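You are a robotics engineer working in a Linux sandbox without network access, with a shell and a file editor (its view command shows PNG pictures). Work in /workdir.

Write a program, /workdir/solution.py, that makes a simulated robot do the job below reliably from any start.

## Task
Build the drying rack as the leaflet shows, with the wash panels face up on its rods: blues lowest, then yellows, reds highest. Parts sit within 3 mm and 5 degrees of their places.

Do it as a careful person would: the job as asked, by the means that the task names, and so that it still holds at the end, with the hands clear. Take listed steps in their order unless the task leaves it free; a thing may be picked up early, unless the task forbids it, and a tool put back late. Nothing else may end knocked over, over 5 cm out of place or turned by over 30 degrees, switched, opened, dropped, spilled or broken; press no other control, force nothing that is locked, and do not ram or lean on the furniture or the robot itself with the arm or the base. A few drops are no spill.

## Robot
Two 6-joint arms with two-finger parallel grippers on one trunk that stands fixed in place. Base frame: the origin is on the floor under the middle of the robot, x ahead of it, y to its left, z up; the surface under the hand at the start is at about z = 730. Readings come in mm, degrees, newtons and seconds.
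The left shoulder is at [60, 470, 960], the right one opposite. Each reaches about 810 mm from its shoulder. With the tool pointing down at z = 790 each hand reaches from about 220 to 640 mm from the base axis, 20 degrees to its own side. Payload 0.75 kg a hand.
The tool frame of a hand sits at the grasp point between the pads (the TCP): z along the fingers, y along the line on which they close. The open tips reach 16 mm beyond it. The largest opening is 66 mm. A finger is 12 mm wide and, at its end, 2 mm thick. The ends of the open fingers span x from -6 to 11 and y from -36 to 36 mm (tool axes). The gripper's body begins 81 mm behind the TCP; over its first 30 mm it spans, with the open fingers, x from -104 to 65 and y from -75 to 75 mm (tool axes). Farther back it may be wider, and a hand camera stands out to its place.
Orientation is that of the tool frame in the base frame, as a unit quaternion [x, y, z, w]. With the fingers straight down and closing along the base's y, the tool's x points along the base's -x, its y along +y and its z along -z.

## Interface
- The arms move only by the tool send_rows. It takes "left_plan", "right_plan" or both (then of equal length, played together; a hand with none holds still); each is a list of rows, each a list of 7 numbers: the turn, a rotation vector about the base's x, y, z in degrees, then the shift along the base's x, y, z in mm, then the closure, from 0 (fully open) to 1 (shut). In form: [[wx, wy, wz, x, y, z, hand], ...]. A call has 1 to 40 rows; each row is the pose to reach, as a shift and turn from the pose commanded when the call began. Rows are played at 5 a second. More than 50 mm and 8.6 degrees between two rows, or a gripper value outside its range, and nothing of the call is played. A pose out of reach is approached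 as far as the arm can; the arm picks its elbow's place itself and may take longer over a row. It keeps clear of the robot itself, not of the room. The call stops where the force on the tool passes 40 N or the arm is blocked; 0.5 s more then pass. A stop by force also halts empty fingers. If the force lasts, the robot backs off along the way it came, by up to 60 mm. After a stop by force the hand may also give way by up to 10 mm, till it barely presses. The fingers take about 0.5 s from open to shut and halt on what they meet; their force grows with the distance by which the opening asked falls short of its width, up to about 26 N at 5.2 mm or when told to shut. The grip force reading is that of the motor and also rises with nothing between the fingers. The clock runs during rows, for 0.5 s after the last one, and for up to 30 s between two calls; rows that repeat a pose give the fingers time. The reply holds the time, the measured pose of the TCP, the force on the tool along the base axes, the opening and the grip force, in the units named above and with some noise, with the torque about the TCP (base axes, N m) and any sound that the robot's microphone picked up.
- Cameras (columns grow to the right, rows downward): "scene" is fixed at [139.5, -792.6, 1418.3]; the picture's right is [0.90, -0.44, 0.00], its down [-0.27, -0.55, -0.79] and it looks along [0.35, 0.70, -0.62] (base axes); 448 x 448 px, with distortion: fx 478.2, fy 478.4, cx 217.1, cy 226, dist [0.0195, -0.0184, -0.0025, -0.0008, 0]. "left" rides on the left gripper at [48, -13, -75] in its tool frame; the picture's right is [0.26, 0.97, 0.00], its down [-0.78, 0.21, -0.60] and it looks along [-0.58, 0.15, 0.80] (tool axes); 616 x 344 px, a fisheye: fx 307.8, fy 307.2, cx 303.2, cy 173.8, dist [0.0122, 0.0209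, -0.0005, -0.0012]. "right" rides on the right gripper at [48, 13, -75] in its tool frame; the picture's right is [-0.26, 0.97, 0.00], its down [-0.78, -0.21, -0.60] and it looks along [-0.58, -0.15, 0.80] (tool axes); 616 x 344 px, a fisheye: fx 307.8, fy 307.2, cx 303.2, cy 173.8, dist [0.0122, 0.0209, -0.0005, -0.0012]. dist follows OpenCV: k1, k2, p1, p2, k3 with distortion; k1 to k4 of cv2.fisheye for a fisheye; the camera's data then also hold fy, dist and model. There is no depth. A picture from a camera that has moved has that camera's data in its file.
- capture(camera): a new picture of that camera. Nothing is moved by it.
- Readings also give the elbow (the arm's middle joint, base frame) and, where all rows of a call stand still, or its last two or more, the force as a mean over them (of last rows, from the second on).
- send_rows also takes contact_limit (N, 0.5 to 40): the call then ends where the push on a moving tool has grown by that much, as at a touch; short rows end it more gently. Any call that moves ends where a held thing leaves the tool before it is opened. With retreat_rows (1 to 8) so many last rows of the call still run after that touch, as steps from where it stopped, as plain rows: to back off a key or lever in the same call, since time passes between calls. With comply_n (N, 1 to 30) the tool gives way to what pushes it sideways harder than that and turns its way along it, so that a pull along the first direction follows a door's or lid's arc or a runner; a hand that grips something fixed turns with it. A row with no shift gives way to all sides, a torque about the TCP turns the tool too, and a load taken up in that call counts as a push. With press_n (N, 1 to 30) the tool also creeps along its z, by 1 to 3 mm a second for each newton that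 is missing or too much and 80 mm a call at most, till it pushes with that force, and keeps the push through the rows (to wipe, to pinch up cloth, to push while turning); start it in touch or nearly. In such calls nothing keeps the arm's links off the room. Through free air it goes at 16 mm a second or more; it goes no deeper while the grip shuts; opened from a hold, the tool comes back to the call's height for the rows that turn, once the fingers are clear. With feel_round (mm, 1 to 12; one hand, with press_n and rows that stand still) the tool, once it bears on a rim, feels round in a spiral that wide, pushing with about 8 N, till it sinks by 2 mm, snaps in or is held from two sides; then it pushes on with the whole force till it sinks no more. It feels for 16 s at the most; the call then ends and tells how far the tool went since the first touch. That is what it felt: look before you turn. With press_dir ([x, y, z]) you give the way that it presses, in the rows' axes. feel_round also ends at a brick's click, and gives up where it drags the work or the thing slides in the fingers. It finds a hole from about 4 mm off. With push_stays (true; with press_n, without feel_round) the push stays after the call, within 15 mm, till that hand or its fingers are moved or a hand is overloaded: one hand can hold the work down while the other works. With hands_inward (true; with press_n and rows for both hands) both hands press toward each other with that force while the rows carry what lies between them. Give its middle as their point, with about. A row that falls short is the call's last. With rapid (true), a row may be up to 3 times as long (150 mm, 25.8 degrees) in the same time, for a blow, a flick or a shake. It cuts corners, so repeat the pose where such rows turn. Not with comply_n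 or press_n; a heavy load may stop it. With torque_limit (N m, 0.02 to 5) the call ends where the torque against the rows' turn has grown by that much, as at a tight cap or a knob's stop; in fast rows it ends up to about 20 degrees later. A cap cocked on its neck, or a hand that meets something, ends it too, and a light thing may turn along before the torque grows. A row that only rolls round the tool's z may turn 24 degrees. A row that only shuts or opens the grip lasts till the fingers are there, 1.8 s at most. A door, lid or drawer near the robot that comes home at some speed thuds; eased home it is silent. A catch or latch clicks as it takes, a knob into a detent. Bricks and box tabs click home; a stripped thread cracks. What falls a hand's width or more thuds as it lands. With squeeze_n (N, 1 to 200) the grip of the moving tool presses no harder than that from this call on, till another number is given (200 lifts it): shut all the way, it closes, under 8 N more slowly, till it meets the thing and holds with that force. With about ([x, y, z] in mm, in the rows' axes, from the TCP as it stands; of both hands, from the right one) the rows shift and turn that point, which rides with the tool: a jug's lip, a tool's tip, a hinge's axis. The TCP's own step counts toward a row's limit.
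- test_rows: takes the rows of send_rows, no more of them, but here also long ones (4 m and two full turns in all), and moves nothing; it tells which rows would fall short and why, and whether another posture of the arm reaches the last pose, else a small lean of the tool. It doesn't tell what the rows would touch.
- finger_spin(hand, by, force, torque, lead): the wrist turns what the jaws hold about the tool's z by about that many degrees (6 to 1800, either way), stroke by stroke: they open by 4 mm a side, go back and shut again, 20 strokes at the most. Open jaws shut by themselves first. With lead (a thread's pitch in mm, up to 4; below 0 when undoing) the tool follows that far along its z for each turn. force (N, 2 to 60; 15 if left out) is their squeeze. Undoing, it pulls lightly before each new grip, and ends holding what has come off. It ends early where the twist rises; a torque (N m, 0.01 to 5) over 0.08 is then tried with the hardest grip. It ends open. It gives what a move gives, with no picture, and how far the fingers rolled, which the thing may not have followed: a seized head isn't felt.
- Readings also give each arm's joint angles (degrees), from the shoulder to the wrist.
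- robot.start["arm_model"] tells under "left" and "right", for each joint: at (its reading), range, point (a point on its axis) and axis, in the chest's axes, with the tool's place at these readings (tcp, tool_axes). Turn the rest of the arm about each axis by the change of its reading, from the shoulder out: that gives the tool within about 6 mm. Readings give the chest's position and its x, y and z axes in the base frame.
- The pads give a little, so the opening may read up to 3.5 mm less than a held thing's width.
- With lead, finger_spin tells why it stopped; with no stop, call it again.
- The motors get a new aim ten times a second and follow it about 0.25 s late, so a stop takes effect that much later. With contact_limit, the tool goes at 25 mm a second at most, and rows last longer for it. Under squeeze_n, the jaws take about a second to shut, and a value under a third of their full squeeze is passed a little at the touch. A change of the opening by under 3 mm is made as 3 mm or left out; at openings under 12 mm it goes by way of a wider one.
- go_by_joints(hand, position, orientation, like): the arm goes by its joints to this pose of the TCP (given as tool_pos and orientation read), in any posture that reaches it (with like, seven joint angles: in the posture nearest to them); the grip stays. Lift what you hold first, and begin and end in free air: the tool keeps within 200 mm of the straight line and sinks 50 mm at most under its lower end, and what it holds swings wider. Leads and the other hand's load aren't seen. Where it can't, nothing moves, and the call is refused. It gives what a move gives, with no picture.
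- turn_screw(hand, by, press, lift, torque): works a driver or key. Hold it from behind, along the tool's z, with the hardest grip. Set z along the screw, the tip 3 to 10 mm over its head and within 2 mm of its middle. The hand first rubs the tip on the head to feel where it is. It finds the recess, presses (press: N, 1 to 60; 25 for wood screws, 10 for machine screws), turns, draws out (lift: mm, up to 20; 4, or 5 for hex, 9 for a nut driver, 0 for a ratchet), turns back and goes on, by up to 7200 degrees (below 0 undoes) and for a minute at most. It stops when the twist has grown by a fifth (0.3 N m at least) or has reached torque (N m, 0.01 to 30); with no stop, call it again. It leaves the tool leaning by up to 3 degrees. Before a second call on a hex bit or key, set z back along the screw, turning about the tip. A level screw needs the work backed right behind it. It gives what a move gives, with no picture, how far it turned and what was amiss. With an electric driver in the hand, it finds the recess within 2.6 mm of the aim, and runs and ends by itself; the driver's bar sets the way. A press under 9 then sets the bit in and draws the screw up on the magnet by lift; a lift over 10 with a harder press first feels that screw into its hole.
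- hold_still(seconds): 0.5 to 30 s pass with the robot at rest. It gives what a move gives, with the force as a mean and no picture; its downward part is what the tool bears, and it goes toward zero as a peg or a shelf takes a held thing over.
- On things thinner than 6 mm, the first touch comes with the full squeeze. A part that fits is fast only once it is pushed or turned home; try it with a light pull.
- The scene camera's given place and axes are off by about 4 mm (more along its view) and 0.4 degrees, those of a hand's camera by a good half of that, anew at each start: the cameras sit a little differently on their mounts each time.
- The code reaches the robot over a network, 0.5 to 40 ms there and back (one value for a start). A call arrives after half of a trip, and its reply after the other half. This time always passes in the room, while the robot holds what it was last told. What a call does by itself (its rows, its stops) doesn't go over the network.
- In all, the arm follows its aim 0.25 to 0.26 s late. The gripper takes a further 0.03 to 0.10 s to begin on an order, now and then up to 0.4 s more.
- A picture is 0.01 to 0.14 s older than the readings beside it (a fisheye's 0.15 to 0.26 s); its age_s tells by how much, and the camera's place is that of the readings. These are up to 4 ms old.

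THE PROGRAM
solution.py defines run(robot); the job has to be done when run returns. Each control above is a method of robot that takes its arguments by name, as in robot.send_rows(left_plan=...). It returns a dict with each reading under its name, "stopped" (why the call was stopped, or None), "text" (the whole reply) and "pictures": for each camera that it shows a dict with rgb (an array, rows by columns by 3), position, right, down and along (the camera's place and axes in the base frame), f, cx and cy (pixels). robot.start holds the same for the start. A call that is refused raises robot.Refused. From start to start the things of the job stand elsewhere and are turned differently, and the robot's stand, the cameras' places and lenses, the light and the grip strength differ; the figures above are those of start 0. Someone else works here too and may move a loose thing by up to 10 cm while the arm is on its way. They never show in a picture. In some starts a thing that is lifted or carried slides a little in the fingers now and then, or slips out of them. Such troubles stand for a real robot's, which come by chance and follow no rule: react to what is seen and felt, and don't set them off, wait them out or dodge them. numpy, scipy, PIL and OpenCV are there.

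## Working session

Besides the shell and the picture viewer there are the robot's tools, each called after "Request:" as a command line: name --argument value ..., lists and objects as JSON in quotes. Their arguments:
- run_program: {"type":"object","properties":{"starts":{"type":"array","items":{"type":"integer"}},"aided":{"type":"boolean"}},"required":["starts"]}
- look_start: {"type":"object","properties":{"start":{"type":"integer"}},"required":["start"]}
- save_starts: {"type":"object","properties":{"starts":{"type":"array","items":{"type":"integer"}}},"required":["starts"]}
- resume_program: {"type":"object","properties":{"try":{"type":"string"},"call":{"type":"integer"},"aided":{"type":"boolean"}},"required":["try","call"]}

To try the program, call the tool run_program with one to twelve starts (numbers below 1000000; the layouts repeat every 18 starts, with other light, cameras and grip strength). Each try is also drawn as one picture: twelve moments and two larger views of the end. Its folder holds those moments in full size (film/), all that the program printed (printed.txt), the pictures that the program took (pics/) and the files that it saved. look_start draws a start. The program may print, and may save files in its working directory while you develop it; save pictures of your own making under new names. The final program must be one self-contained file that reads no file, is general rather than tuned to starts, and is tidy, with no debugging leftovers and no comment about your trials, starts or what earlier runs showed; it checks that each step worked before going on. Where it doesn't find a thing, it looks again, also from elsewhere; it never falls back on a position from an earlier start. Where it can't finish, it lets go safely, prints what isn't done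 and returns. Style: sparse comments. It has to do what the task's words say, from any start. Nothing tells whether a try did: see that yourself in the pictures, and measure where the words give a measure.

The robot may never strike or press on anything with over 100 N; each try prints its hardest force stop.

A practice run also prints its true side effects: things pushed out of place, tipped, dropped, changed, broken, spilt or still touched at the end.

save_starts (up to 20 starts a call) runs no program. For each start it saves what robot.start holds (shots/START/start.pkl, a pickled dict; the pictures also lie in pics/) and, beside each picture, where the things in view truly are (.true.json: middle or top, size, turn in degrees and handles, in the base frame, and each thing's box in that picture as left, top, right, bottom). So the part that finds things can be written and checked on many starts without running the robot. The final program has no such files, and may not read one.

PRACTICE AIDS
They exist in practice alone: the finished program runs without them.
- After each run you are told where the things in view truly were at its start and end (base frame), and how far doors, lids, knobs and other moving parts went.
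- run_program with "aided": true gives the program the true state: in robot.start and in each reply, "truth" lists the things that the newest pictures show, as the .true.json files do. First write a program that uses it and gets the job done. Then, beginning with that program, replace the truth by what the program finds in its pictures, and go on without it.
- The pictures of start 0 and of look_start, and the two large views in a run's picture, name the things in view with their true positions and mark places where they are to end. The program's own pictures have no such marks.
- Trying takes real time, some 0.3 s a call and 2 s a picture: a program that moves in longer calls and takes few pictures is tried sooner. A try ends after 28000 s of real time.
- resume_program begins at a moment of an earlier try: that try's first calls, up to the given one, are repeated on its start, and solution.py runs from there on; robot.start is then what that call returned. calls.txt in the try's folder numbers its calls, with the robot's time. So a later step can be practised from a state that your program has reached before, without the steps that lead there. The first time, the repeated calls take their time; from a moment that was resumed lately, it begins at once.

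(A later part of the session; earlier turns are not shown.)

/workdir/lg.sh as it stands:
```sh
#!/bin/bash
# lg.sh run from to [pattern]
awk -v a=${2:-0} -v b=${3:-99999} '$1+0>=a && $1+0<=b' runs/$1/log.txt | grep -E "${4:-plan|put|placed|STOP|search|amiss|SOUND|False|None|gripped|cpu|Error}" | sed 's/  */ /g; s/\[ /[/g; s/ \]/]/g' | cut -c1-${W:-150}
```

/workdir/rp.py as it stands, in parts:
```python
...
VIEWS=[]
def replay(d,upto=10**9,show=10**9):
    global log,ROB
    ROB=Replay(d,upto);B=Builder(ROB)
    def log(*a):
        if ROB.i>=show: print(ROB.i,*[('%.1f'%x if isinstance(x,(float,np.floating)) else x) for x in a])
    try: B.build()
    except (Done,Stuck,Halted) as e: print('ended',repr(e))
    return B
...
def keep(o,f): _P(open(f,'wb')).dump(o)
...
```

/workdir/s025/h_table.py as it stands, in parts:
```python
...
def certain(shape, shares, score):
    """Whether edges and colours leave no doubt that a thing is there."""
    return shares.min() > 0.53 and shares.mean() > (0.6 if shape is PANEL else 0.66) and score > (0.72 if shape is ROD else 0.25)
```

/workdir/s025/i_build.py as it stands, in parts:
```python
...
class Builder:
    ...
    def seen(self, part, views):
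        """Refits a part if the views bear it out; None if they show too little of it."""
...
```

```bash
cd /workdir && P='plan|to |placed|STOP|search|amiss|SOUND|roll|gripped|Error'; W=110 ./lg.sh 025_start68 815 9999 "$P"; echo; W=110 ./lg.sh 025_start69 736 9999 "$P"; echo;  W=110 ./lg.sh 025_start70 948 9999 "$P"; echo; W=110 ./lg.sh 025_start72 714 9999 "$P"
```

```text
815 roll [-0. -0. 1.]
815 plan the right cap, 126 mm up 15.3 True right from [431.7 -29.6 751.1] grasp [-22.5 0. 20.6 0. -32. 0.] 38
823 gripped 14.8 [-1.1 -0.7 -1.6 -0.1 0.5 -0.]
825 to True 4.5 [553. -31.8 867.6]
827 to True 4.6 [552.2 -32.9 867.6]
841 placed [1.4 -0.5 -0.5 0.1 0.2 0.8]

736 roll [-0. 0. 1.]
736 plan the right cap, 126 mm up 33.3 False left from [430.4 55.3 751.3] grasp [3. 0. 20.5 0. 0. 0.] 26
742 gripped 14.8 [1.4 -0.7 -0.5 0.2 12.1 -0.1]
744 to False 16.5 [394.9 78.2 742.]
746 base amiss
750 to False 16.5 [404.7 102.2 742.]
761 roll [0. 0. 1.]
761 placed [405.9 102.8 751.5]
761 plan the right cap, 126 mm up 13.7 True right from [405.9 102.8 751.5] grasp [-40.8 0. 20.9 0. -22. 0.] 38
768 gripped 14.8 [1.2 -2.9 -1.4 -0.3 -0.1 -0.1]
770 to True 5.1 [552.9 -27.6 867.6]
772 to True 5.0 [552.4 -28.6 867.6]
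783 placed [0.3 0.2 -0.4 0.1 0.1 0.2]

948 placed [1. 0. -0.1 0.1 -0.1 -0.5]
948 plan the right cap, 126 mm up 49.2 False right from [485.8 -123.7 751.] grasp [-52.7 -18. 9. 89.2 -14.1 -1
955 gripped 15.2 [1.1 0.7 0.6 0.1 -0.1 0.2]
957 to False 37.2 [465.9 72.3 750.]
959 to False 25.4 [446.8 -83.1 742.]
974 base amiss
982 placed [443.4 -82.9 751.3]
982 plan the right cap, 126 mm up 12.2 True right from [443.4 -82.9 751.3] grasp [-39. 0. 20.9 0. -12. 0.] 38
989 gripped 17.6 [0.1 -0.7 -0.1 -0.1 0.3 -0.4]
991 to True 19.1 [602. -131.3 867.8]
993 to True 3.5 [602.1 -132.1 867.8]
1005 gripped 17.6 [2.1 0.3 -2.2 -0.1 2.4 -1.1]
1006 to True 3.3 [601.8 -131.7 867.8]
1008 to True 3.3 [601.7 -131.8 867.8]
1019 gripped 17.6 [2.8 0.2 -2.4 0.1 3.6 -1.1]
1020 to True 3.1 [601.4 -131.4 867.8]
1022 to True 3.0 [601.5 -132. 867.8]
1030 gripped 17.6 [3.3 0.8 -6.3 -0.2 4.7 -1.3]
1031 to True 2.4 [601.7 -131.6 867.8]
1033 to True 2.5 [601.4 -132.1 867.8]
1041 gripped 17.6 [4.1 -0.3 -7.3 1. 5.2 -1.3]
1042 to True 2.3 [601.1 -131.8 867.8]
1044 to True 2.4 [601.5 -132. 867.8]
1059 gripped 17.6 [3.4 -0.4 -8.5 0.8 5.5 -0.8]
1060 to True 2.3 [601.4 -131.6 867.8]
1062 to True 2.3 [601.6 -132.1 867.8]
1071 gripped 17.6 [3.8 0.6 -6.7 0.7 6.6 -1.8]
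1072 to False 2.2 [476.2 24.6 742.]
1074 to False 2.2 [476.2 24.6 742.]
1086 roll [0.9 -0.5 0.]
1088 roll [0.9 -0.5 -0.]
1088 placed [477.4 29.2 750.7]
1088 plan the right cap, 126 mm up 43.3 False right from [477.4 29.2 750.7] grasp [-27.7 18. 9. -89.2 -14.1 14
1098 gripped 17.6 [-0.2 1. -1.6 -0.1 -0. 0.1]
1100 to False 22.0 [466.3 0.6 742.]
1102 to False 19.1 [456.4 -11.4 742.]
1114 base amiss
1121 placed [452.2 -10.6 751.1]
1121 plan the right cap, 126 mm up 11.8 True right from [452.2 -10.6 751.1] grasp [-39. 0. 20.9 0. -12. 0.] 38
1130 gripped 15.2 [1.8 0.3 1.6 0. -0.1 -0.5]
1132 to True 4.1 [604. -131.4 867.8]
1134 to True 3.9 [602. -131.9 867.8]
1149 placed [-0. -0.7 -0.3 0.1 0. -0.]

714 placed [-0.5 -0.2 -0.2 0. 0. 0.1]
714 plan the right cap, 126 mm up 51.1 False right from [392.7 -124.9 751.] grasp [-27.7 -18. 9. 89.2 -14.1 -1
722 gripped 15.0 [1.4 -0.5 0. 0.2 0.2 -0.1]
724 to False 40.1 [373.9 -0.6 750.]
726 to False 41.8 [354.1 -48.4 750.]
737 roll [-0. -0. 1.]
737 placed [348.5 -40. 751.3]
737 plan the right cap, 126 mm up 6.7 True right from [348.5 -40. 751.3] grasp [1. 0. 20.9 0. -12. 0.] 38
744 gripped 14.7 [0.9 -0.2 0.3 0.2 0.1 0.1]
746 to True 1.4 [507.6 -133. 867.7]
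748 to True 1.4 [509. -132.3 867.7]
759 placed [0.1 -0.2 -0.4 0.1 0.1 0.4]
```

```bash
cd /workdir && P='plan|to |put|placed|STOP|search|amiss|SOUND|roll|gripped|Error|FAKE|SHIFT|caged|scan|False|hand'; n=$(grep FAKE runs/025_start71/log.txt | cut -d' ' -f1); W=130 ./lg.sh 025_start71 $n 9999 "$P"
```

```text
618 placed [0.2 -0.1 0.5 0.3 -0.1 0.]
618 FAKE [389.3 67.4 751.] 40
618 plan the left cap, 126 mm up 16.9 False right from [388. -76.5 751.] grasp [-39. 0. 20.9 0. -12. 0.] 38
620 SHIFT 40
639 plan the left cap, 126 mm up 26.0 True left from [387.7 -37.1 751.1] grasp [1. 0. 20.9 0. -12. 0.] 26
646 gripped 15.0 [1.3 1. -4.6 -0. 22.6 -0.1]
648 in hand [73. 16.7] [35. 4.] [-1.1 1.6 3.3 6.7 0.1 3.]
648 scan 43.0 15.0 [97. 54.5]
662 roll [-0. 0. 1.]
662 plan the left cap, 126 mm up 17.6 False right from [392.8 -75.8 751.1] grasp [44.9 0. 19.7 0. 12. 0.] 38
670 gripped 15.0 [1.3 1.4 0.3 0.2 -0.1 -0.2]
672 in hand [84. 83.3] [23. 4.] [0. -0.2 -0.4 -1.4 -0.1 -0.2]
672 scan -0.1 1.0 [84.6 83.3]
672 to False 12.1 [339.2 -24.3 742.]
675 in hand [73.9 83.3] [21. 4.] [-0.1 0.2 1.1 1. 0.1 -0.]
675 to False 12.0 [339.2 -24.3 742.]
684 base amiss
693 roll [0. -0. 1.]
693 placed [337.7 -23.2 751.3]
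693 plan the left cap, 126 mm up 7.4 True left from [337.7 -23.2 751.3] grasp [1. 0. 20.9 0. -12. 0.] 38
700 gripped 14.8 [1.5 -1.4 2. -0.4 -0.4 -0.5]
702 in hand [83.3 83.3] [34. 4.] [0.2 -0.1 -0.4 -0.8 -0.7 -0.7]
702 scan 0.1 -0.5 [80.6 83.3]
702 to True 2.3 [505. 97.9 867.5]
704 in hand [86.1 83.3] [34. 4.] [0.2 -0.1 -0.3 0. -0.9 -0.6]
704 base amiss
```

```bash
cd /workdir && W=175 ./lg.sh 025_start71 610 9999 'look|amiss|plan|SOUND|STOP|seen'; cat pic.py
```

```text
618 look 134 right [0.1 -0.2 -0.4 0.1 0.1 0.] [0.2 0.2 -0.1] m96/42 b79/70 p88/140 p81/161 p36/38 p64/98 s83/64 s76/34 c97/114 r100/54 r112/31 r108/59 r92/28 r96/31 s83/79 s66
618 seen panel True [86.4 90.5] [123. 40.] [0. 0.1 0.5 0.3 -0.1 0.] [0.2 -36.1 125.]
618 seen side True [90.6 80.] [51. 28.] [0.1 0.2 -0.2 0.1 -0.1 0.2] [1.2 -90. 89.3]
618 seen rod True [118.9 95.9] [28. 31.] [0.1 -0.3 0. 0. 0. 0.] [27.6 -0.5 119.5]
618 seen rod True [119.4 96.9] [29. 24.] [0. -0.7 0. -0. -0. 0.] [-28.1 -1. 119.5]
618 seen panel True [88.9 92.6] [115. 25.] [0.5 0.5 0.2 0.2 -0. -0.4] [1.7 36.2 124.7]
618 plan the left cap, 126 mm up 16.9 False right from [388. -76.5 751.] grasp [-39. 0. 20.9 0. -12. 0.] 38
620 look 135 right [-0. 0. 0.1 0.1 0.1 0.1] [-0. 0.1 0.2] m97/70 b64/157 p69/109 p65/57 p66/51 p84/79 p65/78 p47/56 s55/45 s83/102 s85/71 s62/39 c97/93 c80/120 r97/28 r99/28 r
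620 seen cap True [97.7 90.] [84. 8.] [-0.1 -0.6 0. -0. -0.1 -0.1] [388. -77.1 742.1]
639 plan the left cap, 126 mm up 26.0 True left from [387.7 -37.1 751.1] grasp [1. 0. 20.9 0. -12. 0.] 26
642 look 136 left [-0.5 -0. -0.1 -0.3 0.1 -0.] [-0. 0.1 0.2] m96/59 b60/52 p38/48 p58/123 p62/46 p31/59 p25/147 c84/78 s42/34
642 seen cap True [91.7 20.] [70. 8.] [0.1 -0.6 -0.2 0. -0.1 0.] [387.8 -37.7 741.9]
648 look 137 left [-0. -0.1 -0.7 -0.3 0. -0.] [1. 0.3 0.4] b39/31 p34/181 p62/66 p26/108 c47/39 s55/23
660 look 138 right [0. -0.4 -0.4 0.1 0.2 0.] [-0.5 -0.6 -1.] b66/89 p71/80 p74/44 s39/27 c9/100 c59/25 r105/28 s55/28
660 seen cap True [98.9 81.8] [92. 9.] [4.5 2.5 -0.1 0. -0.1 -0.9] [392.6 -76.5 741.9]
662 look 139 right [0. -0.4 -0.4 0. 0.1 0.2] [-0.3 0.3 0.1] m93/56 b59/118 p55/59 p53/96 p41/59 s70/26 s67/55 c93/120 c88/118
662 seen cap True [97.9 94.4] [188. 34.] [0.2 0.6 -1. -0.1 -0.1 -0.] [392.8 -75.9 741.1]
662 plan the left cap, 126 mm up 17.6 False right from [392.8 -75.8 751.1] grasp [44.9 0. 19.7 0. 12. 0.] 38
665 look 140 right [0.1 -0.2 0.4 0.1 0.2 -0.] [2.4 -0.9 -0.6] m90/28 b54/38 c71/57 s33/23
665 seen cap True [64.7 90.] [49. 8.] [-0.5 0. -0.1 0. -0. 0.5] [392.3 -75.8 742.]
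672 look 141 right [-0.4 -0. 0.3 0.1 0.1 -0.] [-1.4 0.2 0.8] b88/30 c75/26
675 look 142 right [-0.1 -0.4 0.4 0.1 0.1 -0.] [-0.4 0.8 0.1] b80/63 p66/32 p58/97 p47/64 p38/30 s70/44 s76/42 c55/26 c50/51
684 look 143 right [-0.1 0.2 -0.1 0. 0.1 0.] [-0.3 0.5 0.2] b67/70 p73/60 s15/41 c76/112 c42/89 r118/24 s36/73
684 base amiss
687 look 144 left [-0.5 -0.8 -0.3 -0.1 -0.1 0.1] [0.1 -0.7 0.1] b55/85 p32/176 p28/171 p52/127 p49/119 p30/171 p27/171 s64/44 s11/38 c50/112 r106/44 r104/22 r127/27 s45/68 s26
689 look 145 left [0.4 0.2 0. -0.1 0. 0.1] [0.5 0.3 0.2] m95/43 b60/63 p24/184 p27/93 p73/89 p37/97 s79/46 s91/112 s95/22 c84/54 c51/71 r58/35 r67/24 r67/40 r48/22 r133/24 r69
691 look 146 left [0.3 0.3 0.2 0. 0. -0.1] [0.5 -0.5 -0.3] m97/36 b56/48 p65/89 p43/72 s63/34 s76/61 c85/120 c35/60
691 seen cap True [93.9 73.1] [96. 24.] [-1.2 0.9 -0.2 0.1 0.1 -0.] [338. -23.4 741.8]
693 look 147 left [-0.1 -0.6 0. -0. 0. 0.] [-0.4 0.9 0.2] b76/54 p58/43 c84/94 c44/120
693 seen cap True [89.9 76.7] [187. 28.] [-0.3 0.3 -1. 0.2 -0.1 0.1] [337.7 -23.1 741.2]
693 plan the left cap, 126 mm up 7.4 True left from [337.7 -23.2 751.3] grasp [1. 0. 20.9 0. -12. 0.] 38
695 look 148 left [0. -0.1 0.4 -0.3 -0.1 -0.1] [0.5 -0.4 0.3] m95/42 b50/81 p56/65 p36/73 s79/34 s12/82 s71/53 c94/53 c32/86 s13/40 s53/71
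695 seen cap True [98. 83.3] [48. 4.] [-0.6 0.5 -0.1 0. 0. 0.1] [337.1 -22.6 742.2]
702 look 149 left [-0.6 -0.3 -0.2 -0.1 -0. 0.1] [-0.3 0.6 -0.2] m95/21 b52/55 s90/39 c58/38 c64/72
704 look 150 left [-0.1 -0.1 -0. -0. -0. -0.] [-0.6 -0.6 -0.1] m95/38 p28/79 p24/116 p62/50 p36/68 p26/75 s56/26 s49/32 s56/31 c78/38 r68/41 s22/70
704 base amiss
706 look 151 left [-0.2 -0. 0.8 0. 0.2 0.] [-0.1 0.2 0.1] m74/52 p4/21 p35/51 s59/62 s17/24 c65/38 r67/56 r29/26 s19/100
708 look 152 left [0.1 -0. -0. -0. 0. 0.1] [0.3 0.3 -0.] m95/41 b50/34 p31/59 c85/38 c66/81
710 look 153 left [-0. -0.3 -0.3 0.1 0.1 -0.2] [-0.8 0.6 -0.] m93/28 p31/175 p18/64 c88/38 c56/60
712 look 154 left [-0.1 0.4 0.4 -0. -0. -0.1] [1.2 -0.9 0.] m96/23 b80/98 p39/56 p36/21 p59/47 s59/53 s29/27 s69/75 c71/38 r107/26 r110/36 r55/31 s29/72
# pic.py RUN cols scale call call ... : pictures taken at (or last before) these calls, turned upright
import pickle,sys,glob,os,cv2,numpy as np
d='runs/'+sys.argv[1];st,rec=pickle.load(open(d+'/rec.pkl','rb'));cols=int(sys.argv[2]);s=float(sys.argv[3])
P=[f for f in sorted(glob.glob(d+'/pics/*.png'),key=lambda f:int(os.path.basename(f).split('_')[0])) if not os.path.basename(f).startswith('000')]
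ims=[]
for c in map(int,sys.argv[4:]):
    j=sum(r[0]=='capture' for r in rec[:c])-1;im=cv2.imread(P[j])[::-1,::-1];im=cv2.resize((255*(im/255.)**.85).astype(np.uint8),None,fx=s,fy=s,interpolation=cv2.INTER_AREA)
    cv2.putText(im,str(c),(3,14),0,.5,(0,255,0),1);ims.append(im)
ims+=[ims[0]*0]*(-len(ims)%cols);cv2.imwrite('v/a.png',np.vstack([np.hstack(ims[i:i+cols]) for i in range(0,len(ims),cols)]))
```

View /workdir/runs/025_start71/film.png

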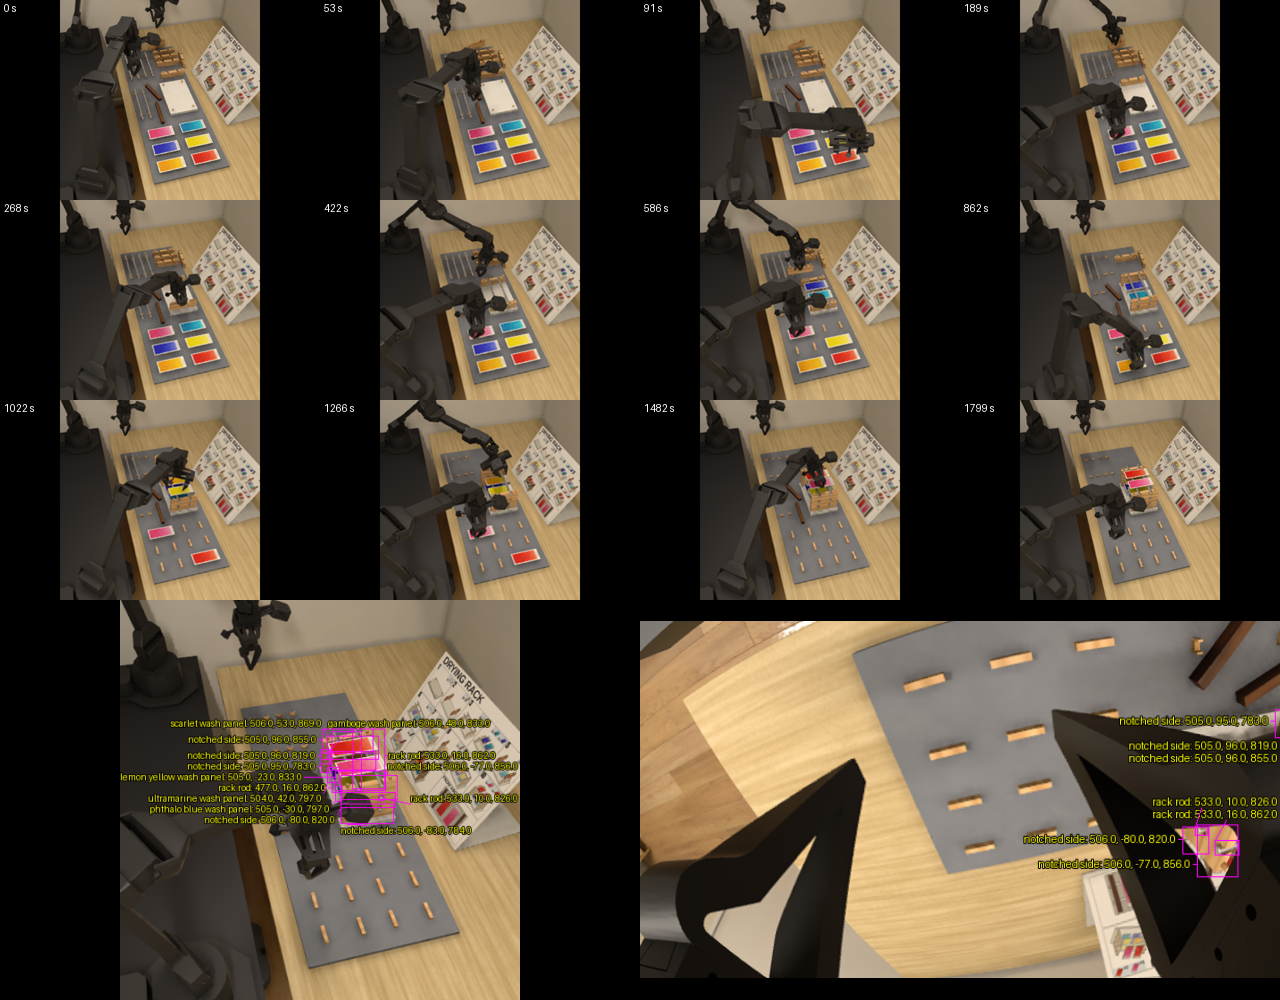

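```bash
cd /workdir && W=120 ./lg.sh 025_start71 620 640 'down|settle|STOP'; echo; python sm.py 025 73 | fold -w 220; P='plan|to |put|placed|STOP|search|amiss|SOUND|roll|gripped|Error|caged|False|hand'; W=130 ./lg.sh 025_start73 240 470 "$P"
```

```text
622 settle [-2.8 0.1 -1. -0.3 -0.1 0.6]
623 settle [1.6 0.8 1.7 0.3 -0.1 -0.6]
624 settle [-0.2 -0.2 -0.1 0.3 -0.1 -0.1]
625 down [-4.3 -18.6 -37.9 -3.9 4.1 -2.]
627 settle [0.5 -0.4 0. -0. 0.2 -0.1]
628 down [-1.3 -17.4 -36.7 -4.1 4.1 -1.8]
630 settle [-0.5 -0.5 -0.4 -0.2 -0.2 0.2]
631 down [1.9 -11.2 -29.3 -2.9 3.2 -1.5]
633 settle [-0.1 1.9 0.6 0.3 -0.2 -0.1]
634 settle [0.7 -0.9 -0.5 -0.3 0.4 -0.1]
635 down [0.9 -12.2 -29.7 -3.2 2.9 -1.2]

start73 lS<0.4,-0.1 amiss@84 rS<* rS>0.4,-0.6 fR>-0.2,-0.2 nR>-0.1,0.0 lP>1.3,-0.6 push-3.8>1.0 rP>0.4,-0.5 amiss@270 amiss@280 lS<1.1,-0.3 search@287 lS<0.8,-0.1x4 search@457 X<* search@525 lP>* search@642 lP>0.6,-0.9 s
earch@682 search@697 push3.8>0.8 rP>-0.8,0.2 search@820 Stopped: a panel was not found. Not in place: the left ultra
240 placed [0.4 -0.5 0.4 0.1 -0. 0.2]
240 plan the left side, 54 mm up 14.4 True left from [627.2 162.2 760.] grasp [-46.4 0. 35. 0. -32. 0.] 38
251 gripped 14.8 [-0.1 -0.2 -0.1 0.3 0.4 -0.4]
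253 in hand [93.3 47.9] [28. 46.] [-0.7 0.8 0.4 0.7 1.9 0.2]
253 to True 4.3 [606.7 38.6 795.6]
255 in hand [61.8 71.4] [32. 47.] [-0.2 -0. 1.4 -0.2 0.3 -0.5]
255 to True 4.7 [607. 39.3 795.7]
260 put [0.1 -0.8 15.1 0.1 -0.2 -0.2]
262 caged [0.6 -0.2 0.7 0. -0.5 -0.4] [37.7 41.3] [67. 73.]
267 seen side False [42.6 26.2] [92. 82.] [4.2 -4. 0.2 0.1 0. 0.2] [5.3 85.7 53.7]
270 base amiss
277 seen side False [51.1 29.8] [92. 82.] [-4.8 -4.1 -0. 0.2 0.1 -0.4] [-3.7 85.6 53.4]
280 base amiss
287 seen side False [44.7 31.] [92. 82.] [-4.7 0.6 0. 0. 0. 0.5] [-3.7 90.3 53.5]
287 placed [1.1 -0.3 -0. -0. -0. -0.]
287 search side [606.9 38.7 813.8]
295 found side [50. 42.4] 21.0 [485.5 -62. 778.6] [-2.1 -5.7 88.1] False
295 found side [40.5 33.8] 26.7 [570.1 -90.5 803.] [0.6 127. 127.] False
295 found side [34.3 38.5] 25.8 [566.8 -90.7 806.] [0.1 -127.2 -127.2] False
295 found side [38. 31.6] 21.2 [599.7 -82.8 813.] [0. -0. -0.9] False
295 found side [29.7 32.] 26.8 [610.1 -91.4 806.] [90. -2.7 -2.7] False
295 found side [40.7 18.5] 20.1 [484.9 -39.1 777.] [0. 0. 85.8] False
295 found side [43.7 15.1] 20.0 [485.2 -27.3 777.] [0. 0. 85.7] False
295 found side [43.8 12.9] 22.6 [721.2 121. 738.] [69.5 69. 69.] False
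295 found side [24.6 28.5] 27.2 [609.2 -89.4 806.] [3.2 125.8 125.8] False
295 found side [25.4 28.8] 19.8 [598.5 -103. 816.] [-0. 0. -4.8] False
295 found side [30.4 20.9] 22.3 [543. -37.7 813.] [0. 0. -89.8] False
295 found side [20. 28.4] 25.5 [570.5 -86.6 803.] [90. -0.5 -0.4] False
295 found side [25.4 23.] 24.3 [597.6 -83.5 816.] [-0. 0. -0.5] False
295 found side [37.6 12.7] 19.1 [698.4 104.9 748.] [0. -0. -89.7] False
295 found side [32.3 14.9] 19.3 [713.2 110.7 750.] [69.8 68.4 68.4] False
295 found side [15.6 27.1] 20.0 [600.2 -102.7 813.] [0. -0. -3.] False
295 found side [21.1 20.] 21.5 [542.7 -31.9 816.] [0. -0. 88.7] False
295 found side [32.3 6.9] 20.4 [698.3 124.7 748.] [0. 0. -90.2] False
295 found side [26.6 9.2] 21.1 [702. 125.6 767.] [69.5 69. 69.] False
295 found side [28.8 6.] 22.2 [713.3 124.4 750.] [70. 68.2 68.2] False
295 found side [26.5 6.9] 22.3 [702. 125.2 767.] [69.1 -69.6 -69.6] False
295 found side [23.4 6.9] 23.0 [713.2 125.7 750.] [68. -71.2 -71.2] False
295 found side [21.8 2.8] 15.9 [698.4 168. 748.] [-0. -0. -90.4] False
308 found side [60.7 51.] 27.9 [505.2 193.3 757.5] [68.2 -65.5 -67.4] False
308 found side [78.1 35.3] 24.4 [512.7 198.9 754.7] [67.5 -67.1 -71.1] False
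308 found side [63.6 39.1] 27.7 [511. 210.4 767.] [69.7 -68.7 -68.7] False
308 found side [62.9 34.1] 27.5 [514.6 204.4 758.] [69.7 68.7 68.7] False
308 found side [61.3 23.9] 27.0 [514.6 193.6 758.] [69.6 68.9 68.8] False
308 found side [59.5 24.1] 26.8 [511.4 188.9 767.] [69.4 -69. -69.] False
308 found side [50.7 38.6] 14.3 [553.8 -100.3 905.2] [2.9 130. 122.5] False
308 found side [53.9 29.2] 22.5 [519.5 203.6 765.6] [67.8 67.4 70.1] False
308 found side [43.8 47.7] 8.2 [581.3 -111.8 915.2] [-1.7 1. -82.2] False
308 found side [50.8 32.3] 21.8 [490.2 148.8 782.4] [70.7 68.4 67.9] False
308 found side [56.1 23.] 22.4 [520.8 221. 760.] [-0. 0. -90.4] False
308 found side [34.8 43.] 19.5 [551. -89.3 888.] [-0. 0. -0.5] False
308 found side [43. 29.3] 24.7 [480.5 181.1 765.7] [65.6 70.5 69.4] False
308 found side [32.7 42.1] 7.6 [606.2 -109. 909.5] [3.7 3. -75.8] False
308 found side [36.2 33.3] 15.5 [555.3 -96.9 899.] [89.9 -4.7 -4.7] False
308 found side [28.4 29.9] 26.2 [626.7 -134.3 818.] [70.4 -67.4 -67.4] False
308 found side [33.3 27.] 21.0 [621.4 237. 777.] [-0. -0. -3.6] False
308 found side [28.6 34.3] 14.9 [536.9 -57.9 899.] [70.5 -67.3 -67.3] False
308 found side [32.4 23.4] 24.3 [542.5 -99. 867.] [-0. 0. 6.9] False
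308 found side [24.5 33.3] 18.2 [511.1 -46.9 888.] [0. 0. 83.7] False
308 found side [44.1 8.6] 25.2 [520.7 187.5 760.] [-0. -0. -89.5] False
308 found side [30.8 21.8] 24.8 [577.2 -87.5 818.] [90. -0.3 -0.3] False
308 found side [29.9 21.2] 24.8 [587.2 -87.6 818.] [90. -0.3 -0.3] False
308 found side [31.6 17.5] 28.1 [505.2 -110.8 806.] [68.7 70.2 70.2] False
308 found side [27.1 22.7] 25.4 [580.8 -93.2 857.] [90. -3. -3.] False
308 found side [40.8 8.2] 23.8 [721.4 121.5 738.] [69.9 68.3 68.3] False
308 found side [24.8 24.4] 19.7 [731. 223.9 776.] [2.6 126.1 126.1] False
308 found side [20.3 26.] 24.4 [489. -12.9 839.] [70.3 -67.6 -67.6] False
308 found side [27.3 28.7] 8.0 [572.9 -57.3 909.] [0. -0. -81.9] False
308 found side [25.5 20.4] 23.7 [593.7 -89.6 803.] [2.7 126. 126.] False
308 found side [22.4 16.1] 34.5 [423.1 -10.8 828.] [0. -0. -89.5] False
308 found side [29.5 15.] 24.3 [478.7 179.9 750.] [69.9 68.3 68.2] False
308 found side [25. 20.8] 21.8 [532.9 -139.3 816.] [-0. 0. 88.5] False
308 found side [22.8 20.9] 24.9 [509.3 -110.3 803.] [67.8 -71.6 -71.6] False
308 found side [20.7 23.] 24.9 [537.1 -5. 857.] [69. -69.7 -69.6] False
308 found side [29.8 14.5] 22.9 [452.8 -12.1 839.] [67.6 71.9 71.9] False
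308 found side [19.8 24.3] 22.3 [522.5 -101.7 795.] [0. -0. 85.8] False
308 found side [27.6 16.1] 22.8 [435.1 -7.7 849.] [-0. 0. 83.1] False
308 found side [25.4 16.4] 25.6 [505.1 -109.7 806.] [70.2 -67.8 -67.8] False
308 found side [29.5 12.2] 25.2 [502.9 -99.6 797.] [70. 68.2 68.2] False
308 found side [24.3 19.6] 21.2 [598.7 -89.3 867.] [-0. -0. 10.4] False
308 found side [23. 17.6] 25.2 [526.7 -99.3 807.] [-0. 0. -87.1] False
308 found side [24.4 17.1] 23.6 [525.1 -81.4 807.] [0. -0. -87.1] False
308 found side [22.4 22.8] 16.9 [532.9 -19.8 878.] [66.5 -73.5 -73.4] False
308 found side [22.3 19.7] 22.0 [474.8 -37.4 867.] [-0. 0. -5.9] False
308 found side [25.3 14.3] 25.1 [423.1 14.4 828.] [0. -0. -89.3] False
308 found side [22.1 18.] 23.9 [525.1 -65.4 807.] [0. 0. -87.2] False
308 found side [18.1 22.7] 22.1 [546.9 -141.2 813.] [0. -0. 88.3] False
308 found side [27.9 10.2] 24.2 [677.4 144.9 803.] [68.5 -70.6 -70.5] False
308 found side [21. 21.1] 17.5 [536.6 12.3 878.] [66.7 -73.2 -73.2] False
308 found side [19.7 16.2] 23.0 [430.4 -11.8 839.] [67.7 -71.8 -71.8] False
308 found side [16. 19.5] 23.6 [521. -152.9 795.] [0. 0. -90.4] False
308 found side [19.1 20.] 17.0 [569. 114. 878.] [63.6 -77.5 -77.5] False
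308 found side [22.2 12.4] 22.5 [500.7 -7. 849.] [-0. 0. 83.6] False
308 found side [21.6 11.4] 24.5 [470.6 -126.1 777.] [-0. -0. 88.4] False
308 found side [14. 24.2] 15.3 [517. -9.2 888.] [0. 0. 80.3] False
308 found side [28.4 7.4] 18.7 [695. 119.5 779.] [69.7 -68.7 -68.7] False
308 found side [21. 10.9] 24.7 [422.6 30.6 828.] [-0. 0. -89.2] False
308 found side [15.7 15.4] 24.1 [504.9 50.7 768.] [-0. -0. -87.1] False
308 found side [21.8 12.2] 19.1 [693.3 182.7 776.] [73.1 -62.9 -62.9] False
308 found side [18.8 12.2] 23.1 [429.2 -13.5 813.] [0. 0. 88.1] False
308 found side [17.6 12.2] 21.7 [640.6 -129.1 849.] [-0. -0. -11.5] False
308 found side [15.7 13.7] 20.4 [471. -123.5 771.] [0. -0. -85.] False
308 found side [13.7 13.9] 21.8 [537.4 -66.6 856.9] [69.3 -69.3 -69.3] False
308 found side [18.3 9.] 21.7 [456.9 97.2 813.] [0. -0. -84.2] False
308 found side [19.1 8.7] 20.8 [655.6 189.8 816.] [0. -0. 85.] False
308 found side [17.6 6.9] 20.8 [461.4 98.1 816.] [0. 0. -85.1] False
308 found side [16.4 6.1] 22.8 [440.5 -75.9 795.] [0. -0. 89.6] False
308 found side [11.3 9.3] 23.7 [449.4 -78.3 789.] [0. 0. -88.4] False
320 found side [54.7 22.4] 23.0 [431.1 204.5 770.1] [-22.2 -21.1 87.3] False
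320 found side [60. 17.1] 21.4 [450.5 207.6 780.1] [59.4 -59.1 -75.2] False
320 found side [52.6 20.4] 23.7 [461. 203.6 752.1] [74.2 72.4 66.4] False
320 found side [50.9 16.8] 24.8 [406.8 156.6 818.] [69.5 68.9 68.9] False
320 found side [32. 35.9] 19.5 [550.9 -89.3 888.] [-0. 0. -0.5] False
320 found side [35.4 21.3] 26.0 [461.1 192.6 761.] [69.9 68.4 68.4] False
320 found side [36.3 18.8] 28.0 [461.2 204.1 761.] [69.9 68.3 68.3] False
320 found side [31.1 32.2] 14.3 [554. -99.2 899.] [2.4 126.2 126.2] False
320 found side [36. 20.7] 23.2 [415.2 214.7 785.] [70.3 -67.6 -67.7] False
320 found side [28.7 29.3] 20.6 [616.1 236.6 785.] [1.7 126.5 126.5] False
320 found side [32. 29.1] 15.5 [555.3 -96.9 899.] [89.9 -4.7 -4.7] False
320 found side [36.6 17.7] 23.9 [461.4 192.4 758.] [69.9 68.3 68.3] False
320 found side [32.1 23.1] 21.2 [452.8 -12.2 839.] [67.5 72.1 72.1] False
320 found side [28.1 24.7] 24.9 [576.8 -87.6 818.] [0.1 -127.2 -127.2] False
320 found side [30.6 21.1] 25.3 [576.8 -87.4 818.] [90. -0.2 -0.2] False
320 found side [31.4 18.2] 28.0 [505.1 -110.8 806.] [68.7 70.2 70.2] False
320 found side [20. 33.8] 18.2 [510.9 -46.9 888.] [0. -0. 84.] False
320 found side [30.1 20.8] 22.8 [435.1 -7.7 849.] [-0. 0. 83.1] False
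320 found side [31. 18.5] 24.3 [542.6 -99.1 867.] [-0. 0. 7.] False
320 found side [30. 17.7] 26.6 [458.6 204. 767.] [70.1 68. 68.] False
320 found side [21.3 21.4] 34.4 [422.9 -10.8 828.] [-0. -0. -89.6] False
320 found side [30.8 18.7] 22.9 [459. 209.3 767.] [67.6 -71.8 -71.8] False
320 found side [26.7 23.2] 22.1 [490.8 -13.3 839.] [69.5 -68.9 -68.9] False
320 found side [22.6 31.5] 14.9 [536.9 -57.9 899.] [70.5 -67.3 -67.3] False
320 found side [29.1 18.2] 26.1 [458.8 190.4 767.] [69.8 68.4 68.4] False
320 found side [28.4 21.3] 20.7 [561.3 -79.5 813.] [0. -0. -0.2] False
320 found side [24.2 23.1] 20.3 [731. 224. 776.] [2.6 126.1 126.1] False
320 found side [27.5 17.9] 22.5 [594.3 -85.1 803.] [90. -0.3 -0.3] False
320 found side [27.1 17.2] 24.2 [580.6 -93.2 857.] [90. -3. -3.] False
320 found side [24.9 20.1] 23.0 [506.7 -108. 803.] [70.2 67.8 67.8] False
320 found side [23.9 20.7] 21.9 [532.9 -139.3 816.] [-0. -0. 88.6] False
320 found side [25.4 16.8] 25.8 [421. 35.1 828.] [-0. -0. -87.6] False
320 found side [23.1 19.5] 24.7 [509.3 -110.3 803.] [67.8 -71.6 -71.6] False
320 found side [29.2 12.8] 25.3 [502.9 -99.5 797.] [70. 68.2 68.2] False
320 found side [24.9 18.] 23.6 [525. -81.3 807.] [-0. -0. -87.1] False
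320 found side [27.1 15.8] 23.0 [504.6 -151.5 806.] [70.2 67.8 67.8] False
320 found side [22.2 21.3] 22.0 [474.8 -37.4 867.] [-0. 0. -6.] False
320 found side [25.9 19.4] 18.3 [715.5 186.1 750.] [72. -64.8 -64.8] False
320 found side [26.1 14.5] 25.5 [505.1 -109.9 806.] [70.2 -67.9 -67.9] False
320 found side [19.9 21.1] 24.9 [537.1 -5. 857.] [69.1 -69.6 -69.6] False
320 found side [24.1 26.6] 8.0 [572.9 -57.3 909.] [0. -0. -81.9] False
320 found side [28.4 15.6] 18.5 [717.9 149. 750.] [71.8 -65.1 -65.1] False
320 found side [23. 18.1] 23.4 [525.1 -65.3 807.] [-0. 0. -87.2] False
320 found side [26. 14.7] 23.3 [437.1 138.8 795.] [0. 0. 88.7] False
320 found side [26.1 15.5] 21.3 [537. -65.2 849.] [-0. 0. -2.9] False
320 found side [25. 17.5] 19.6 [496.5 -136.9 785.] [68.8 70. 70.] False
320 found side [21. 27.9] 8.2 [581. -111.8 909.] [0. -0. -81.8] False
320 found side [21.4 16.7] 25.3 [526.7 -99.3 807.] [-0. 0. -87.2] False
320 found side [16.8 20.1] 26.9 [454.9 132.5 795.] [0. 0. 85.4] False
320 found side [21.8 17.6] 22.5 [501. -6.8 849.] [-0. -0. 83.4] False
320 found side [17.2 20.3] 23.4 [521.6 -153. 795.] [0. 0. -89.9] False
320 found side [24.3 11.3] 25.9 [420.6 46.3 828.] [-0. -0. -87.8] False
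320 found side [17.6 20.4] 21.8 [546.9 -141.2 813.] [0. -0. 88.2] False
320 found side [26.3 20.] 7.6 [607. -109.2 909.] [0. 0. -74.] False
320 found side [28. 11.3] 19.2 [715.3 139.5 750.] [67.7 -71.8 -71.8] False
320 found side [19. 21.2] 16.9 [532.9 -19.8 878.] [66.5 -73.4 -73.4] False
320 found side [19.1 16.9] 22.7 [430.4 -12. 839.] [67.6 -71.8 -71.8] False
320 found side [20.2 14.1] 25.6 [452.3 32.4 789.] [0. -0. 85.8] False
320 found side [17.6 21.1] 17.0 [569. 114. 878.] [63.6 -77.5 -77.5] False
320 found side [16.7 18.1] 23.1 [429. -13.3 813.] [0. 0. 88.4] False
320 found side [20.5 14.8] 21.9 [608.7 -171.2 776.] [0. 127.3 127.3] False
320 found side [20. 14.7] 21.2 [598.8 -89.4 867.] [-0. -0. 10.3] False
320 found side [18.7 16.8] 19.8 [593.9 -171.2 776.] [0.3 -127.1 -127.1] False
320 found side [19.4 14.4] 21.8 [452.5 188.9 758.] [67.9 -71.4 -71.4] False
320 found side [21.4 12.2] 20.9 [443.4 89.1 816.] [-0. -0. -87.] False
320 found side [16.1 18.3] 17.5 [536.6 12.3 878.] [66.7 -73.2 -73.2] False
320 found side [24.8 6.8] 22.2 [471.2 -115.4 777.] [-0. -0. 88.9] False
320 found side [19.7 9.8] 23.3 [470.8 -125.9 776.9] [-0. -0. 88.9] False
320 found side [12.8 21.3] 15.3 [517. -9.3 888.] [-0. 0. 80.4] False
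320 found side [12.1 14.6] 21.7 [537.1 -66.7 857.] [69.2 -69.5 -69.5] False
320 found side [16.2 9.1] 23.1 [451.4 -130.1 786.] [0. 0. 87.8] False
320 found side [14.7 8.2] 22.8 [477. -135.4 797.] [69.4 -69.1 -69.1] False
320 found side [11.6 9.5] 23.7 [449.4 -78.2 789.] [0. 0. -88.4] False
370 found side [86. 88.1] 24.2 [609.8 38.8 825.] [-0.3 0.1 -0.3] False
370 found side [68.5 19.9] 26.2 [462.3 248.4 750.2] [69.4 69.1 67.7] False
370 found side [30.3 39.5] 22.7 [611.1 -426.7 776.] [1. 126.8 126.8] False
370 found side [43.4 15.3] 21.2 [345. -25.5 785.] [69.1 -69.5 -69.5] False
370 found side [29.2 27.2] 22.1 [578.4 -90.3 839.] [90. 1.5 1.5] False
370 found side [29.4 22.4] 29.7 [395.9 -423.9 909.] [0. 0. -0.7] False
370 found side [40. 14.6] 24.8 [721.4 188.7 738.] [69.6 -68.8 -68.8] False
370 found side [26.8 26.4] 21.7 [337. 437.7 760.] [-0. -0. -90.1] False
370 found side [26.1 25.4] 21.8 [337.1 449.8 760.] [-0. -0. -90.] False
370 found side [25. 17.9] 34.8 [443.4 -424.2 909.] [-0. -0. -0.8] False
370 found side [35. 12.6] 24.8 [347.3 268.3 776.] [69.3 -69.2 -69.2] False
370 found side [29. 20.6] 21.3 [591.7 -85.7 805.9] [90. -0.3 -0.3] False
370 found side [23.9 23.] 24.0 [581.1 -93.7 857.] [90. -2.4 -2.3] False
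370 found side [31.3 13.1] 26.7 [347.3 -27.9 764.] [69.4 -69.2 -69.2] False
370 found side [31.3 13.4] 26.3 [347.8 -13.8 761.] [69.4 -69.1 -69.1] False
370 found side [31.2 13.4] 26.1 [347.7 -26.5 761.] [69.4 -69.1 -69.1] False
370 found side [24.4 21.7] 23.2 [579.7 -87.8 818.] [0.6 -127. -127.] False
370 found side [32.1 13.9] 23.1 [346.8 287.8 779.] [69.3 -69.2 -69.2] False
370 found side [33.7 11.7] 23.9 [347.1 234.8 776.] [69.3 -69.3 -69.3] False
370 found side [24.2 20.] 25.9 [568.7 -93.7 857.] [90. -2.2 -2.2] False
370 found side [26.8 18.2] 22.8 [365.6 215.8 816.] [0. -0. -88.1] False
370 found side [31.8 11.9] 24.1 [347. 269.6 779.] [69.6 -68.8 -68.8] False
370 found side [29.9 11.8] 26.9 [347.3 -39.5 764.] [69.4 -69.1 -69.1] False
370 found side [28.9 12.7] 25.3 [347.1 -28.6 767.] [69.4 -69.1 -69.1] False
370 found side [23.3 18.1] 24.4 [579.5 -87.8 818.] [90. -0.4 -0.4] False
370 found side [27.4 12.4] 26.8 [347.4 -50.9 764.] [69.4 -69.1 -69.1] False
370 found side [32.6 8.6] 24.5 [357.6 167.7 738.] [69.3 -69.3 -69.2] False
370 found side [24.5 12.4] 30.3 [493. -423.6 909.] [-0. 0. 0.1] False
370 found side [24.9 15.6] 23.9 [367.6 265.3 857.] [70.4 -67.5 -67.5] False
370 found side [29.5 9.] 26.1 [346.8 -188.1 761.] [69.1 -69.5 -69.5] False
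370 found side [31.1 10.] 21.5 [448.2 551.5 803.] [90. 0. 0.] False
370 found side [22.6 15.6] 25.6 [587.6 -370.9 807.] [-0. 0. 1.9] False
370 found side [23.5 16.9] 22.0 [395.5 216. 849.] [-0. -0. -87.8] False
370 found side [28.3 10.2] 22.8 [346.8 233. 779.] [69.4 -69.1 -69.1] False
370 found side [25.4 11.3] 25.3 [347.7 -8.9 755.] [69.3 -69.3 -69.3] False
370 found side [20.4 16.8] 24.4 [545.9 -372.5 807.] [-0. 0. 2.1] False
370 found side [29.7 7.6] 22.9 [431.9 551.6 803.] [90. -0. -0.] False
370 found side [27.1 7.6] 26.4 [347. -220.4 758.] [69. -69.7 -69.7] False
370 found side [27. 10.6] 21.3 [346.9 253.8 785.] [69.4 -69.1 -69.1] False
370 found side [19.9 14.2] 26.8 [381.6 208.3 888.] [-0. -0. -87.5] False
370 found side [19.6 15.5] 23.2 [429.5 555.9 797.] [0.1 127.2 127.2] False
370 found side [23.2 12.7] 21.9 [381.6 148.2 867.] [0. -0. 85.6] False
370 found side [28.5 6.9] 22.1 [433.5 551.6 803.] [0. 127.3 127.3] False
370 found side [20.8 12.2] 25.5 [347.6 -51.7 755.] [69.3 -69.3 -69.3] False
370 found side [22.1 10.9] 24.8 [383.3 97.9 888.] [0. -0. -90.1] False
370 found side [21.3 12.2] 23.8 [429.6 555.8 797.] [90. -0.2 -0.2] False
370 found side [25.1 8.5] 23.3 [439.7 541.4 818.] [90. -0. -0.] False
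370 found side [19.4 15.] 21.8 [433. 549.4 806.] [0.2 127.2 127.2] False
370 found side [22.4 11.2] 23.1 [337.1 -29.9 795.] [-0. -0. -89.9] False
370 found side [27.3 6.8] 21.7 [347.1 232.1 785.] [69.4 -69.2 -69.2] False
370 found side [25. 6.5] 25.5 [348.7 228.1 767.] [69.1 -69.5 -69.5] False
370 found side [25.9 7.7] 21.8 [365.4 264.3 797.] [69.2 -69.5 -69.5] False
370 found side [28.2 3.1] 24.5 [353.2 -212. 738.] [69. -69.8 -69.8] False
370 found side [22.7 9.3] 22.7 [432.6 549.4 806.] [90. -0.1 -0.1] False
370 found side [12.6 16.8] 25.0 [490.7 -430.1 899.] [0.4 -127.1 -127.1] False
370 found side [16.7 11.5] 24.5 [383.6 160.2 888.] [-0. -0. -87.1] False
370 found side [20.2 7.5] 25.0 [349. 185.9 767.] [69.5 -68.9 -68.9] False
370 found side [21.5 5.5] 23.4 [438.7 547.2 813.] [-0. -0. -0.3] False
370 found side [21.5 5.2] 23.2 [355.7 261.5 771.] [0. 0. -90.] False
370 found side [13.8 12.2] 23.8 [416.4 510.4 867.] [-0. 0. -0.8] False
370 found side [13. 14.1] 22.1 [428. 510.3 867.] [-0. -0. -0.8] False
370 found side [19. 9.] 20.3 [337.9 183.2 828.] [-0. 0. -89.9] False
370 found side [16.8 8.9] 22.6 [355.9 238.1 774.] [-0. -0. -89.4] False
370 found side [20.4 4.9] 23.2 [406.2 537.7 828.] [-0. 0. -0.9] False
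370 found side [19.1 5.3] 23.9 [347.1 -275. 750.] [69.3 -69.3 -69.3] False
370 found side [20.9 3.9] 23.2 [437. 552.1 807.] [0. 0. -0.1] False
370 found side [15. 9.8] 22.5 [355.8 233.4 777.] [0. 0. -89.2] False
370 found side [11.2 13.7] 22.0 [395.7 -446. 849.] [-0. 0. -0.5] False
370 found side [19.3 4.5] 23.6 [396.1 547.8 813.] [-0. -0. -1.1] False
370 found side [19.5 6.] 20.4 [423.3 547.4 813.] [-0. 0. -0.9] False
370 found side [15.2 8.2] 23.2 [477.5 -430.4 899.] [90. -1. -0.9] False
370 found side [16. 6.8] 23.4 [398. 499.9 878.] [90. -1. -1.] False
370 found side [13.8 9.8] 22.1 [453.5 522.6 849.] [-0. 0. 0.3] False
370 found side [9.1 10.7] 27.5 [477.3 -429.9 899.] [0.1 -127.2 -127.2] False
370 found side [14.6 6.7] 22.8 [449.2 564.4 789.] [-0. 0. 0.] False
370 found side [12.7 8.7] 22.4 [460.9 560.2 795.] [-0. -0. 0.2] False
370 found side [14.3 5.7] 23.7 [428.5 564.4 789.] [0. 0. -0.1] False
370 found side [11. 9.3] 22.3 [355.4 279.1 777.] [-0. 0. -90.3] False
370 found side [15.1 5.1] 21.9 [428.4 566.5 786.] [-0. -0. 0.1] False
370 found side [14.6 3.7] 22.9 [355.9 269.3 768.] [-0. -0. -89.2] False
370 found side [14.2 3.7] 23.0 [440.2 545.6 816.] [-0. 0. 0.2] False
370 found side [11.9 7.1] 20.5 [447.4 526.2 839.] [0.2 -127.2 -127.2] False
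370 found side [8.4 8.4] 24.1 [468.6 -430.2 878.] [2.2 126.3 126.3] False
370 found side [14.1 2.7] 23.8 [430.5 560.4 795.] [-0. -0. -0.1] False
370 found side [8.1 7.2] 26.2 [486.8 -430. 878.] [2.6 126.1 126.1] False
370 found side [13.3 5.4] 20.2 [355. 250.6 765.] [-0. 0. -89.7] False
370 found side [13. 2.8] 23.6 [397.6 545.8 816.] [-0. 0. -1.2] False
370 found side [12.8 3.9] 20.6 [447.1 526.2 839.] [90. -0. -0.] False
370 found side [14.4 1.9] 20.4 [355.4 265.6 765.] [-0. 0. -89.1] False
370 plan the left side, 54 mm up 14.4 True left from [615.8 218.5 760.] grasp [-46.4 0. 35. 0. -32. 0.] 38
377 gripped 14.8 [-0.9 -0.6 -0.4 0.2 0.2 -0.2]
379 in hand [85.3 60.] [32. 48.] [0.1 0.3 0.2 0.4 0.2 -0.8]
379 to True 4.4 [606.5 39.4 795.9]
381 in hand [86.5 89.8] [35. 47.] [0.5 0.1 0. -0. 0.1 -1.]
381 to True 4.5 [606.8 39.4 795.9]
386 to True 4.5 [606.8 39.4 795.9]
388 in hand [75.7 66.] [35. 45.] [0.2 -0.2 -0.8 -0.3 1.2 -1.3]
388 to True 4.5 [607.7 39.2 795.9]
393 to True 4.5 [607.7 39.2 795.9]
395 in hand [92.1 86.] [36. 48.] [0.5 0.3 -1.3 -0.6 1.4 -0.6]
395 to True 4.5 [608. 39.6 795.9]
404 put [2.5 -0. 17.4 -0.3 -0.3 0.2]
406 caged [2. 0. 10. -0.8 -0.1 -0.2] [27.3 36.] [31. 48.]
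408 gripped 14.8 [1.9 -0.9 -1.3 -2. 0.6 -1.2]
409 to True 4.1 [606.3 40. 795.9]
411 in hand [84.8 60.] [31. 48.] [-2.5 1. -3.1 0.6 4.4 0.1]
411 to True 3.9 [606.9 39.9 795.9]
417 put [-2.3 -0.1 15.4 -0.2 0.2 0.2]
419 caged [-2.5 -0.5 10.1 -0.1 0. 0.4] [35.1 42.6] [35. 52.]
421 gripped 14.8 [1.1 -1. -3.8 0.2 4.8 0.3]
422 to True 4.0 [606.3 40. 795.9]
424 in hand [48.5 42.] [31. 46.] [0. 0. 0. 0. 0. 0.]
424 to True 4.1 [607.4 39. 795.9]
429 put [3.2 -0.3 16. -0.1 0.1 -0.1]
431 caged [4. 0.9 10.9 -0.5 -0.1 0.6] [76.2 76.6] [78. 75.]
433 gripped 14.8 [0.7 0.2 -5.9 0. 4.9 0.4]
434 to True 4.2 [610.2 39.2 795.9]
436 in hand [61.8 67.3] [32. 50.] [-0.5 1.1 0.2 0.5 0.6 0.7]
436 to True 4.0 [608. 38.8 795.9]
445 put [-2.5 0. 15.7 -0.1 -0.2 0.]
447 caged [-0.8 -0.4 0.1 -0.6 -0.2 -0.2] [54.7 57.5] [84. 71.]
452 seen panel False [18.1 56.2] [81. 46.] [0.7 1.2 0.1 -0. -0.2 -1.] [2. 38. 52.6]
455 seen panel False [22. 61.3] [239. 104.] [0.5 -4.4 -0.1 0.1 -0.3 -1.6] [1.9 32.4 52.4]
457 seen panel False [22.8 57.4] [376. 167.] [0.5 -4.5 0. 0.1 -0.3 -1.3] [1.8 32.3 52.5]
457 placed [0.8 -0.1 -0.1 -0.1 0. 0.1]
457 search panel [607.6 -14.2 796.4]
```

```bash
cd /workdir && export OMP_NUM_THREADS=1
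W=170 ./lg.sh 025_start73 240 262 'look|seen|down|grip|hand|scan|put|caged'; cat > t73.py <<'E'
exec(open('rp.py').read())
B=replay('025_start73',292)
keep(VIEWS[-16:],'st/v025_73.pkl');print([v[0].number for v in VIEWS[-16:]])
E
SRC=s025 python t73.py
```

```text
240 look 65 left [-0.1 -0.5 -0.2 0. 0.1 0.] [-0. -0.8 0.1] b79/58 p73/52 p77/131 s81/149 s93/96 s89/136 s94/92 r121/36 r113/42 r115/41
240 seen rod True [128.4 118.1] [59. 48.] [-0.2 0. -0. -0. -0. 0.] [27.5 -1. 47.5]
242 look 66 left [-0.2 -0.3 -0.5 0. 0.1 -0.] [0.1 0.1 0.1] m90/27 b93/28 p79/57 s91/57 s92/146 s91/157 s93/103 r127/29 r127/42 s87/120
242 seen side True [96.6 88.7] [86. 60.] [-0.2 0.1 -0. 0.1 0.1 0.] [627. 162.3 742.]
246 down [-2.1 0.4 -1.7 0.1 0.4 0.1]
250 down [1.8 -0.7 0.5 0.1 -0.1 -0.1]
251 gripped 14.8 [-0.1 -0.2 -0.1 0.3 0.4 -0.4]
253 look 67 left [-0.6 -0.6 -0.6 -0. 0.1 -0.1] [0.6 -0.9 0.1] b60/37 s93/37 s32/73 s83/88 s93/71 r126/22 r129/29 s82/94
253 in hand [93.3 47.9] [28. 46.] [-0.7 0.8 0.4 0.7 1.9 0.2]
253 scan 3.1 13.5 [93.5 66.7]
255 look 68 left [-0.3 -0.5 -0.2 -0. 0.1 -0.1] [0.3 0.7 0.] m92/36 b66/66 p83/110 p76/48 s63/23 s63/74 s92/110 s81/111 s89/85 c94/29 r120/142 r94/29 r120/115 r129/45
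255 in hand [61.8 71.4] [32. 47.] [-0.2 -0. 1.4 -0.2 0.3 -0.5]
260 put [0.1 -0.8 15.1 0.1 -0.2 -0.2]
262 look 69 left [0.1 -0.2 -0.4 0. 0. -0.] [-0.5 0.7 -0.] p86/120 p71/84 s66/50 s41/157 s92/168 s74/54 s89/125 r128/39 r111/24 r119/27
262 caged [0.6 -0.2 0.7 0. -0.5 -0.4] [37.7 41.3] [67. 73.]
ended Done()
[65, 66, 67, 68, 69, 70, 71, 72, 73, 74, 75, 76, 77, 78, 79, 80]
```

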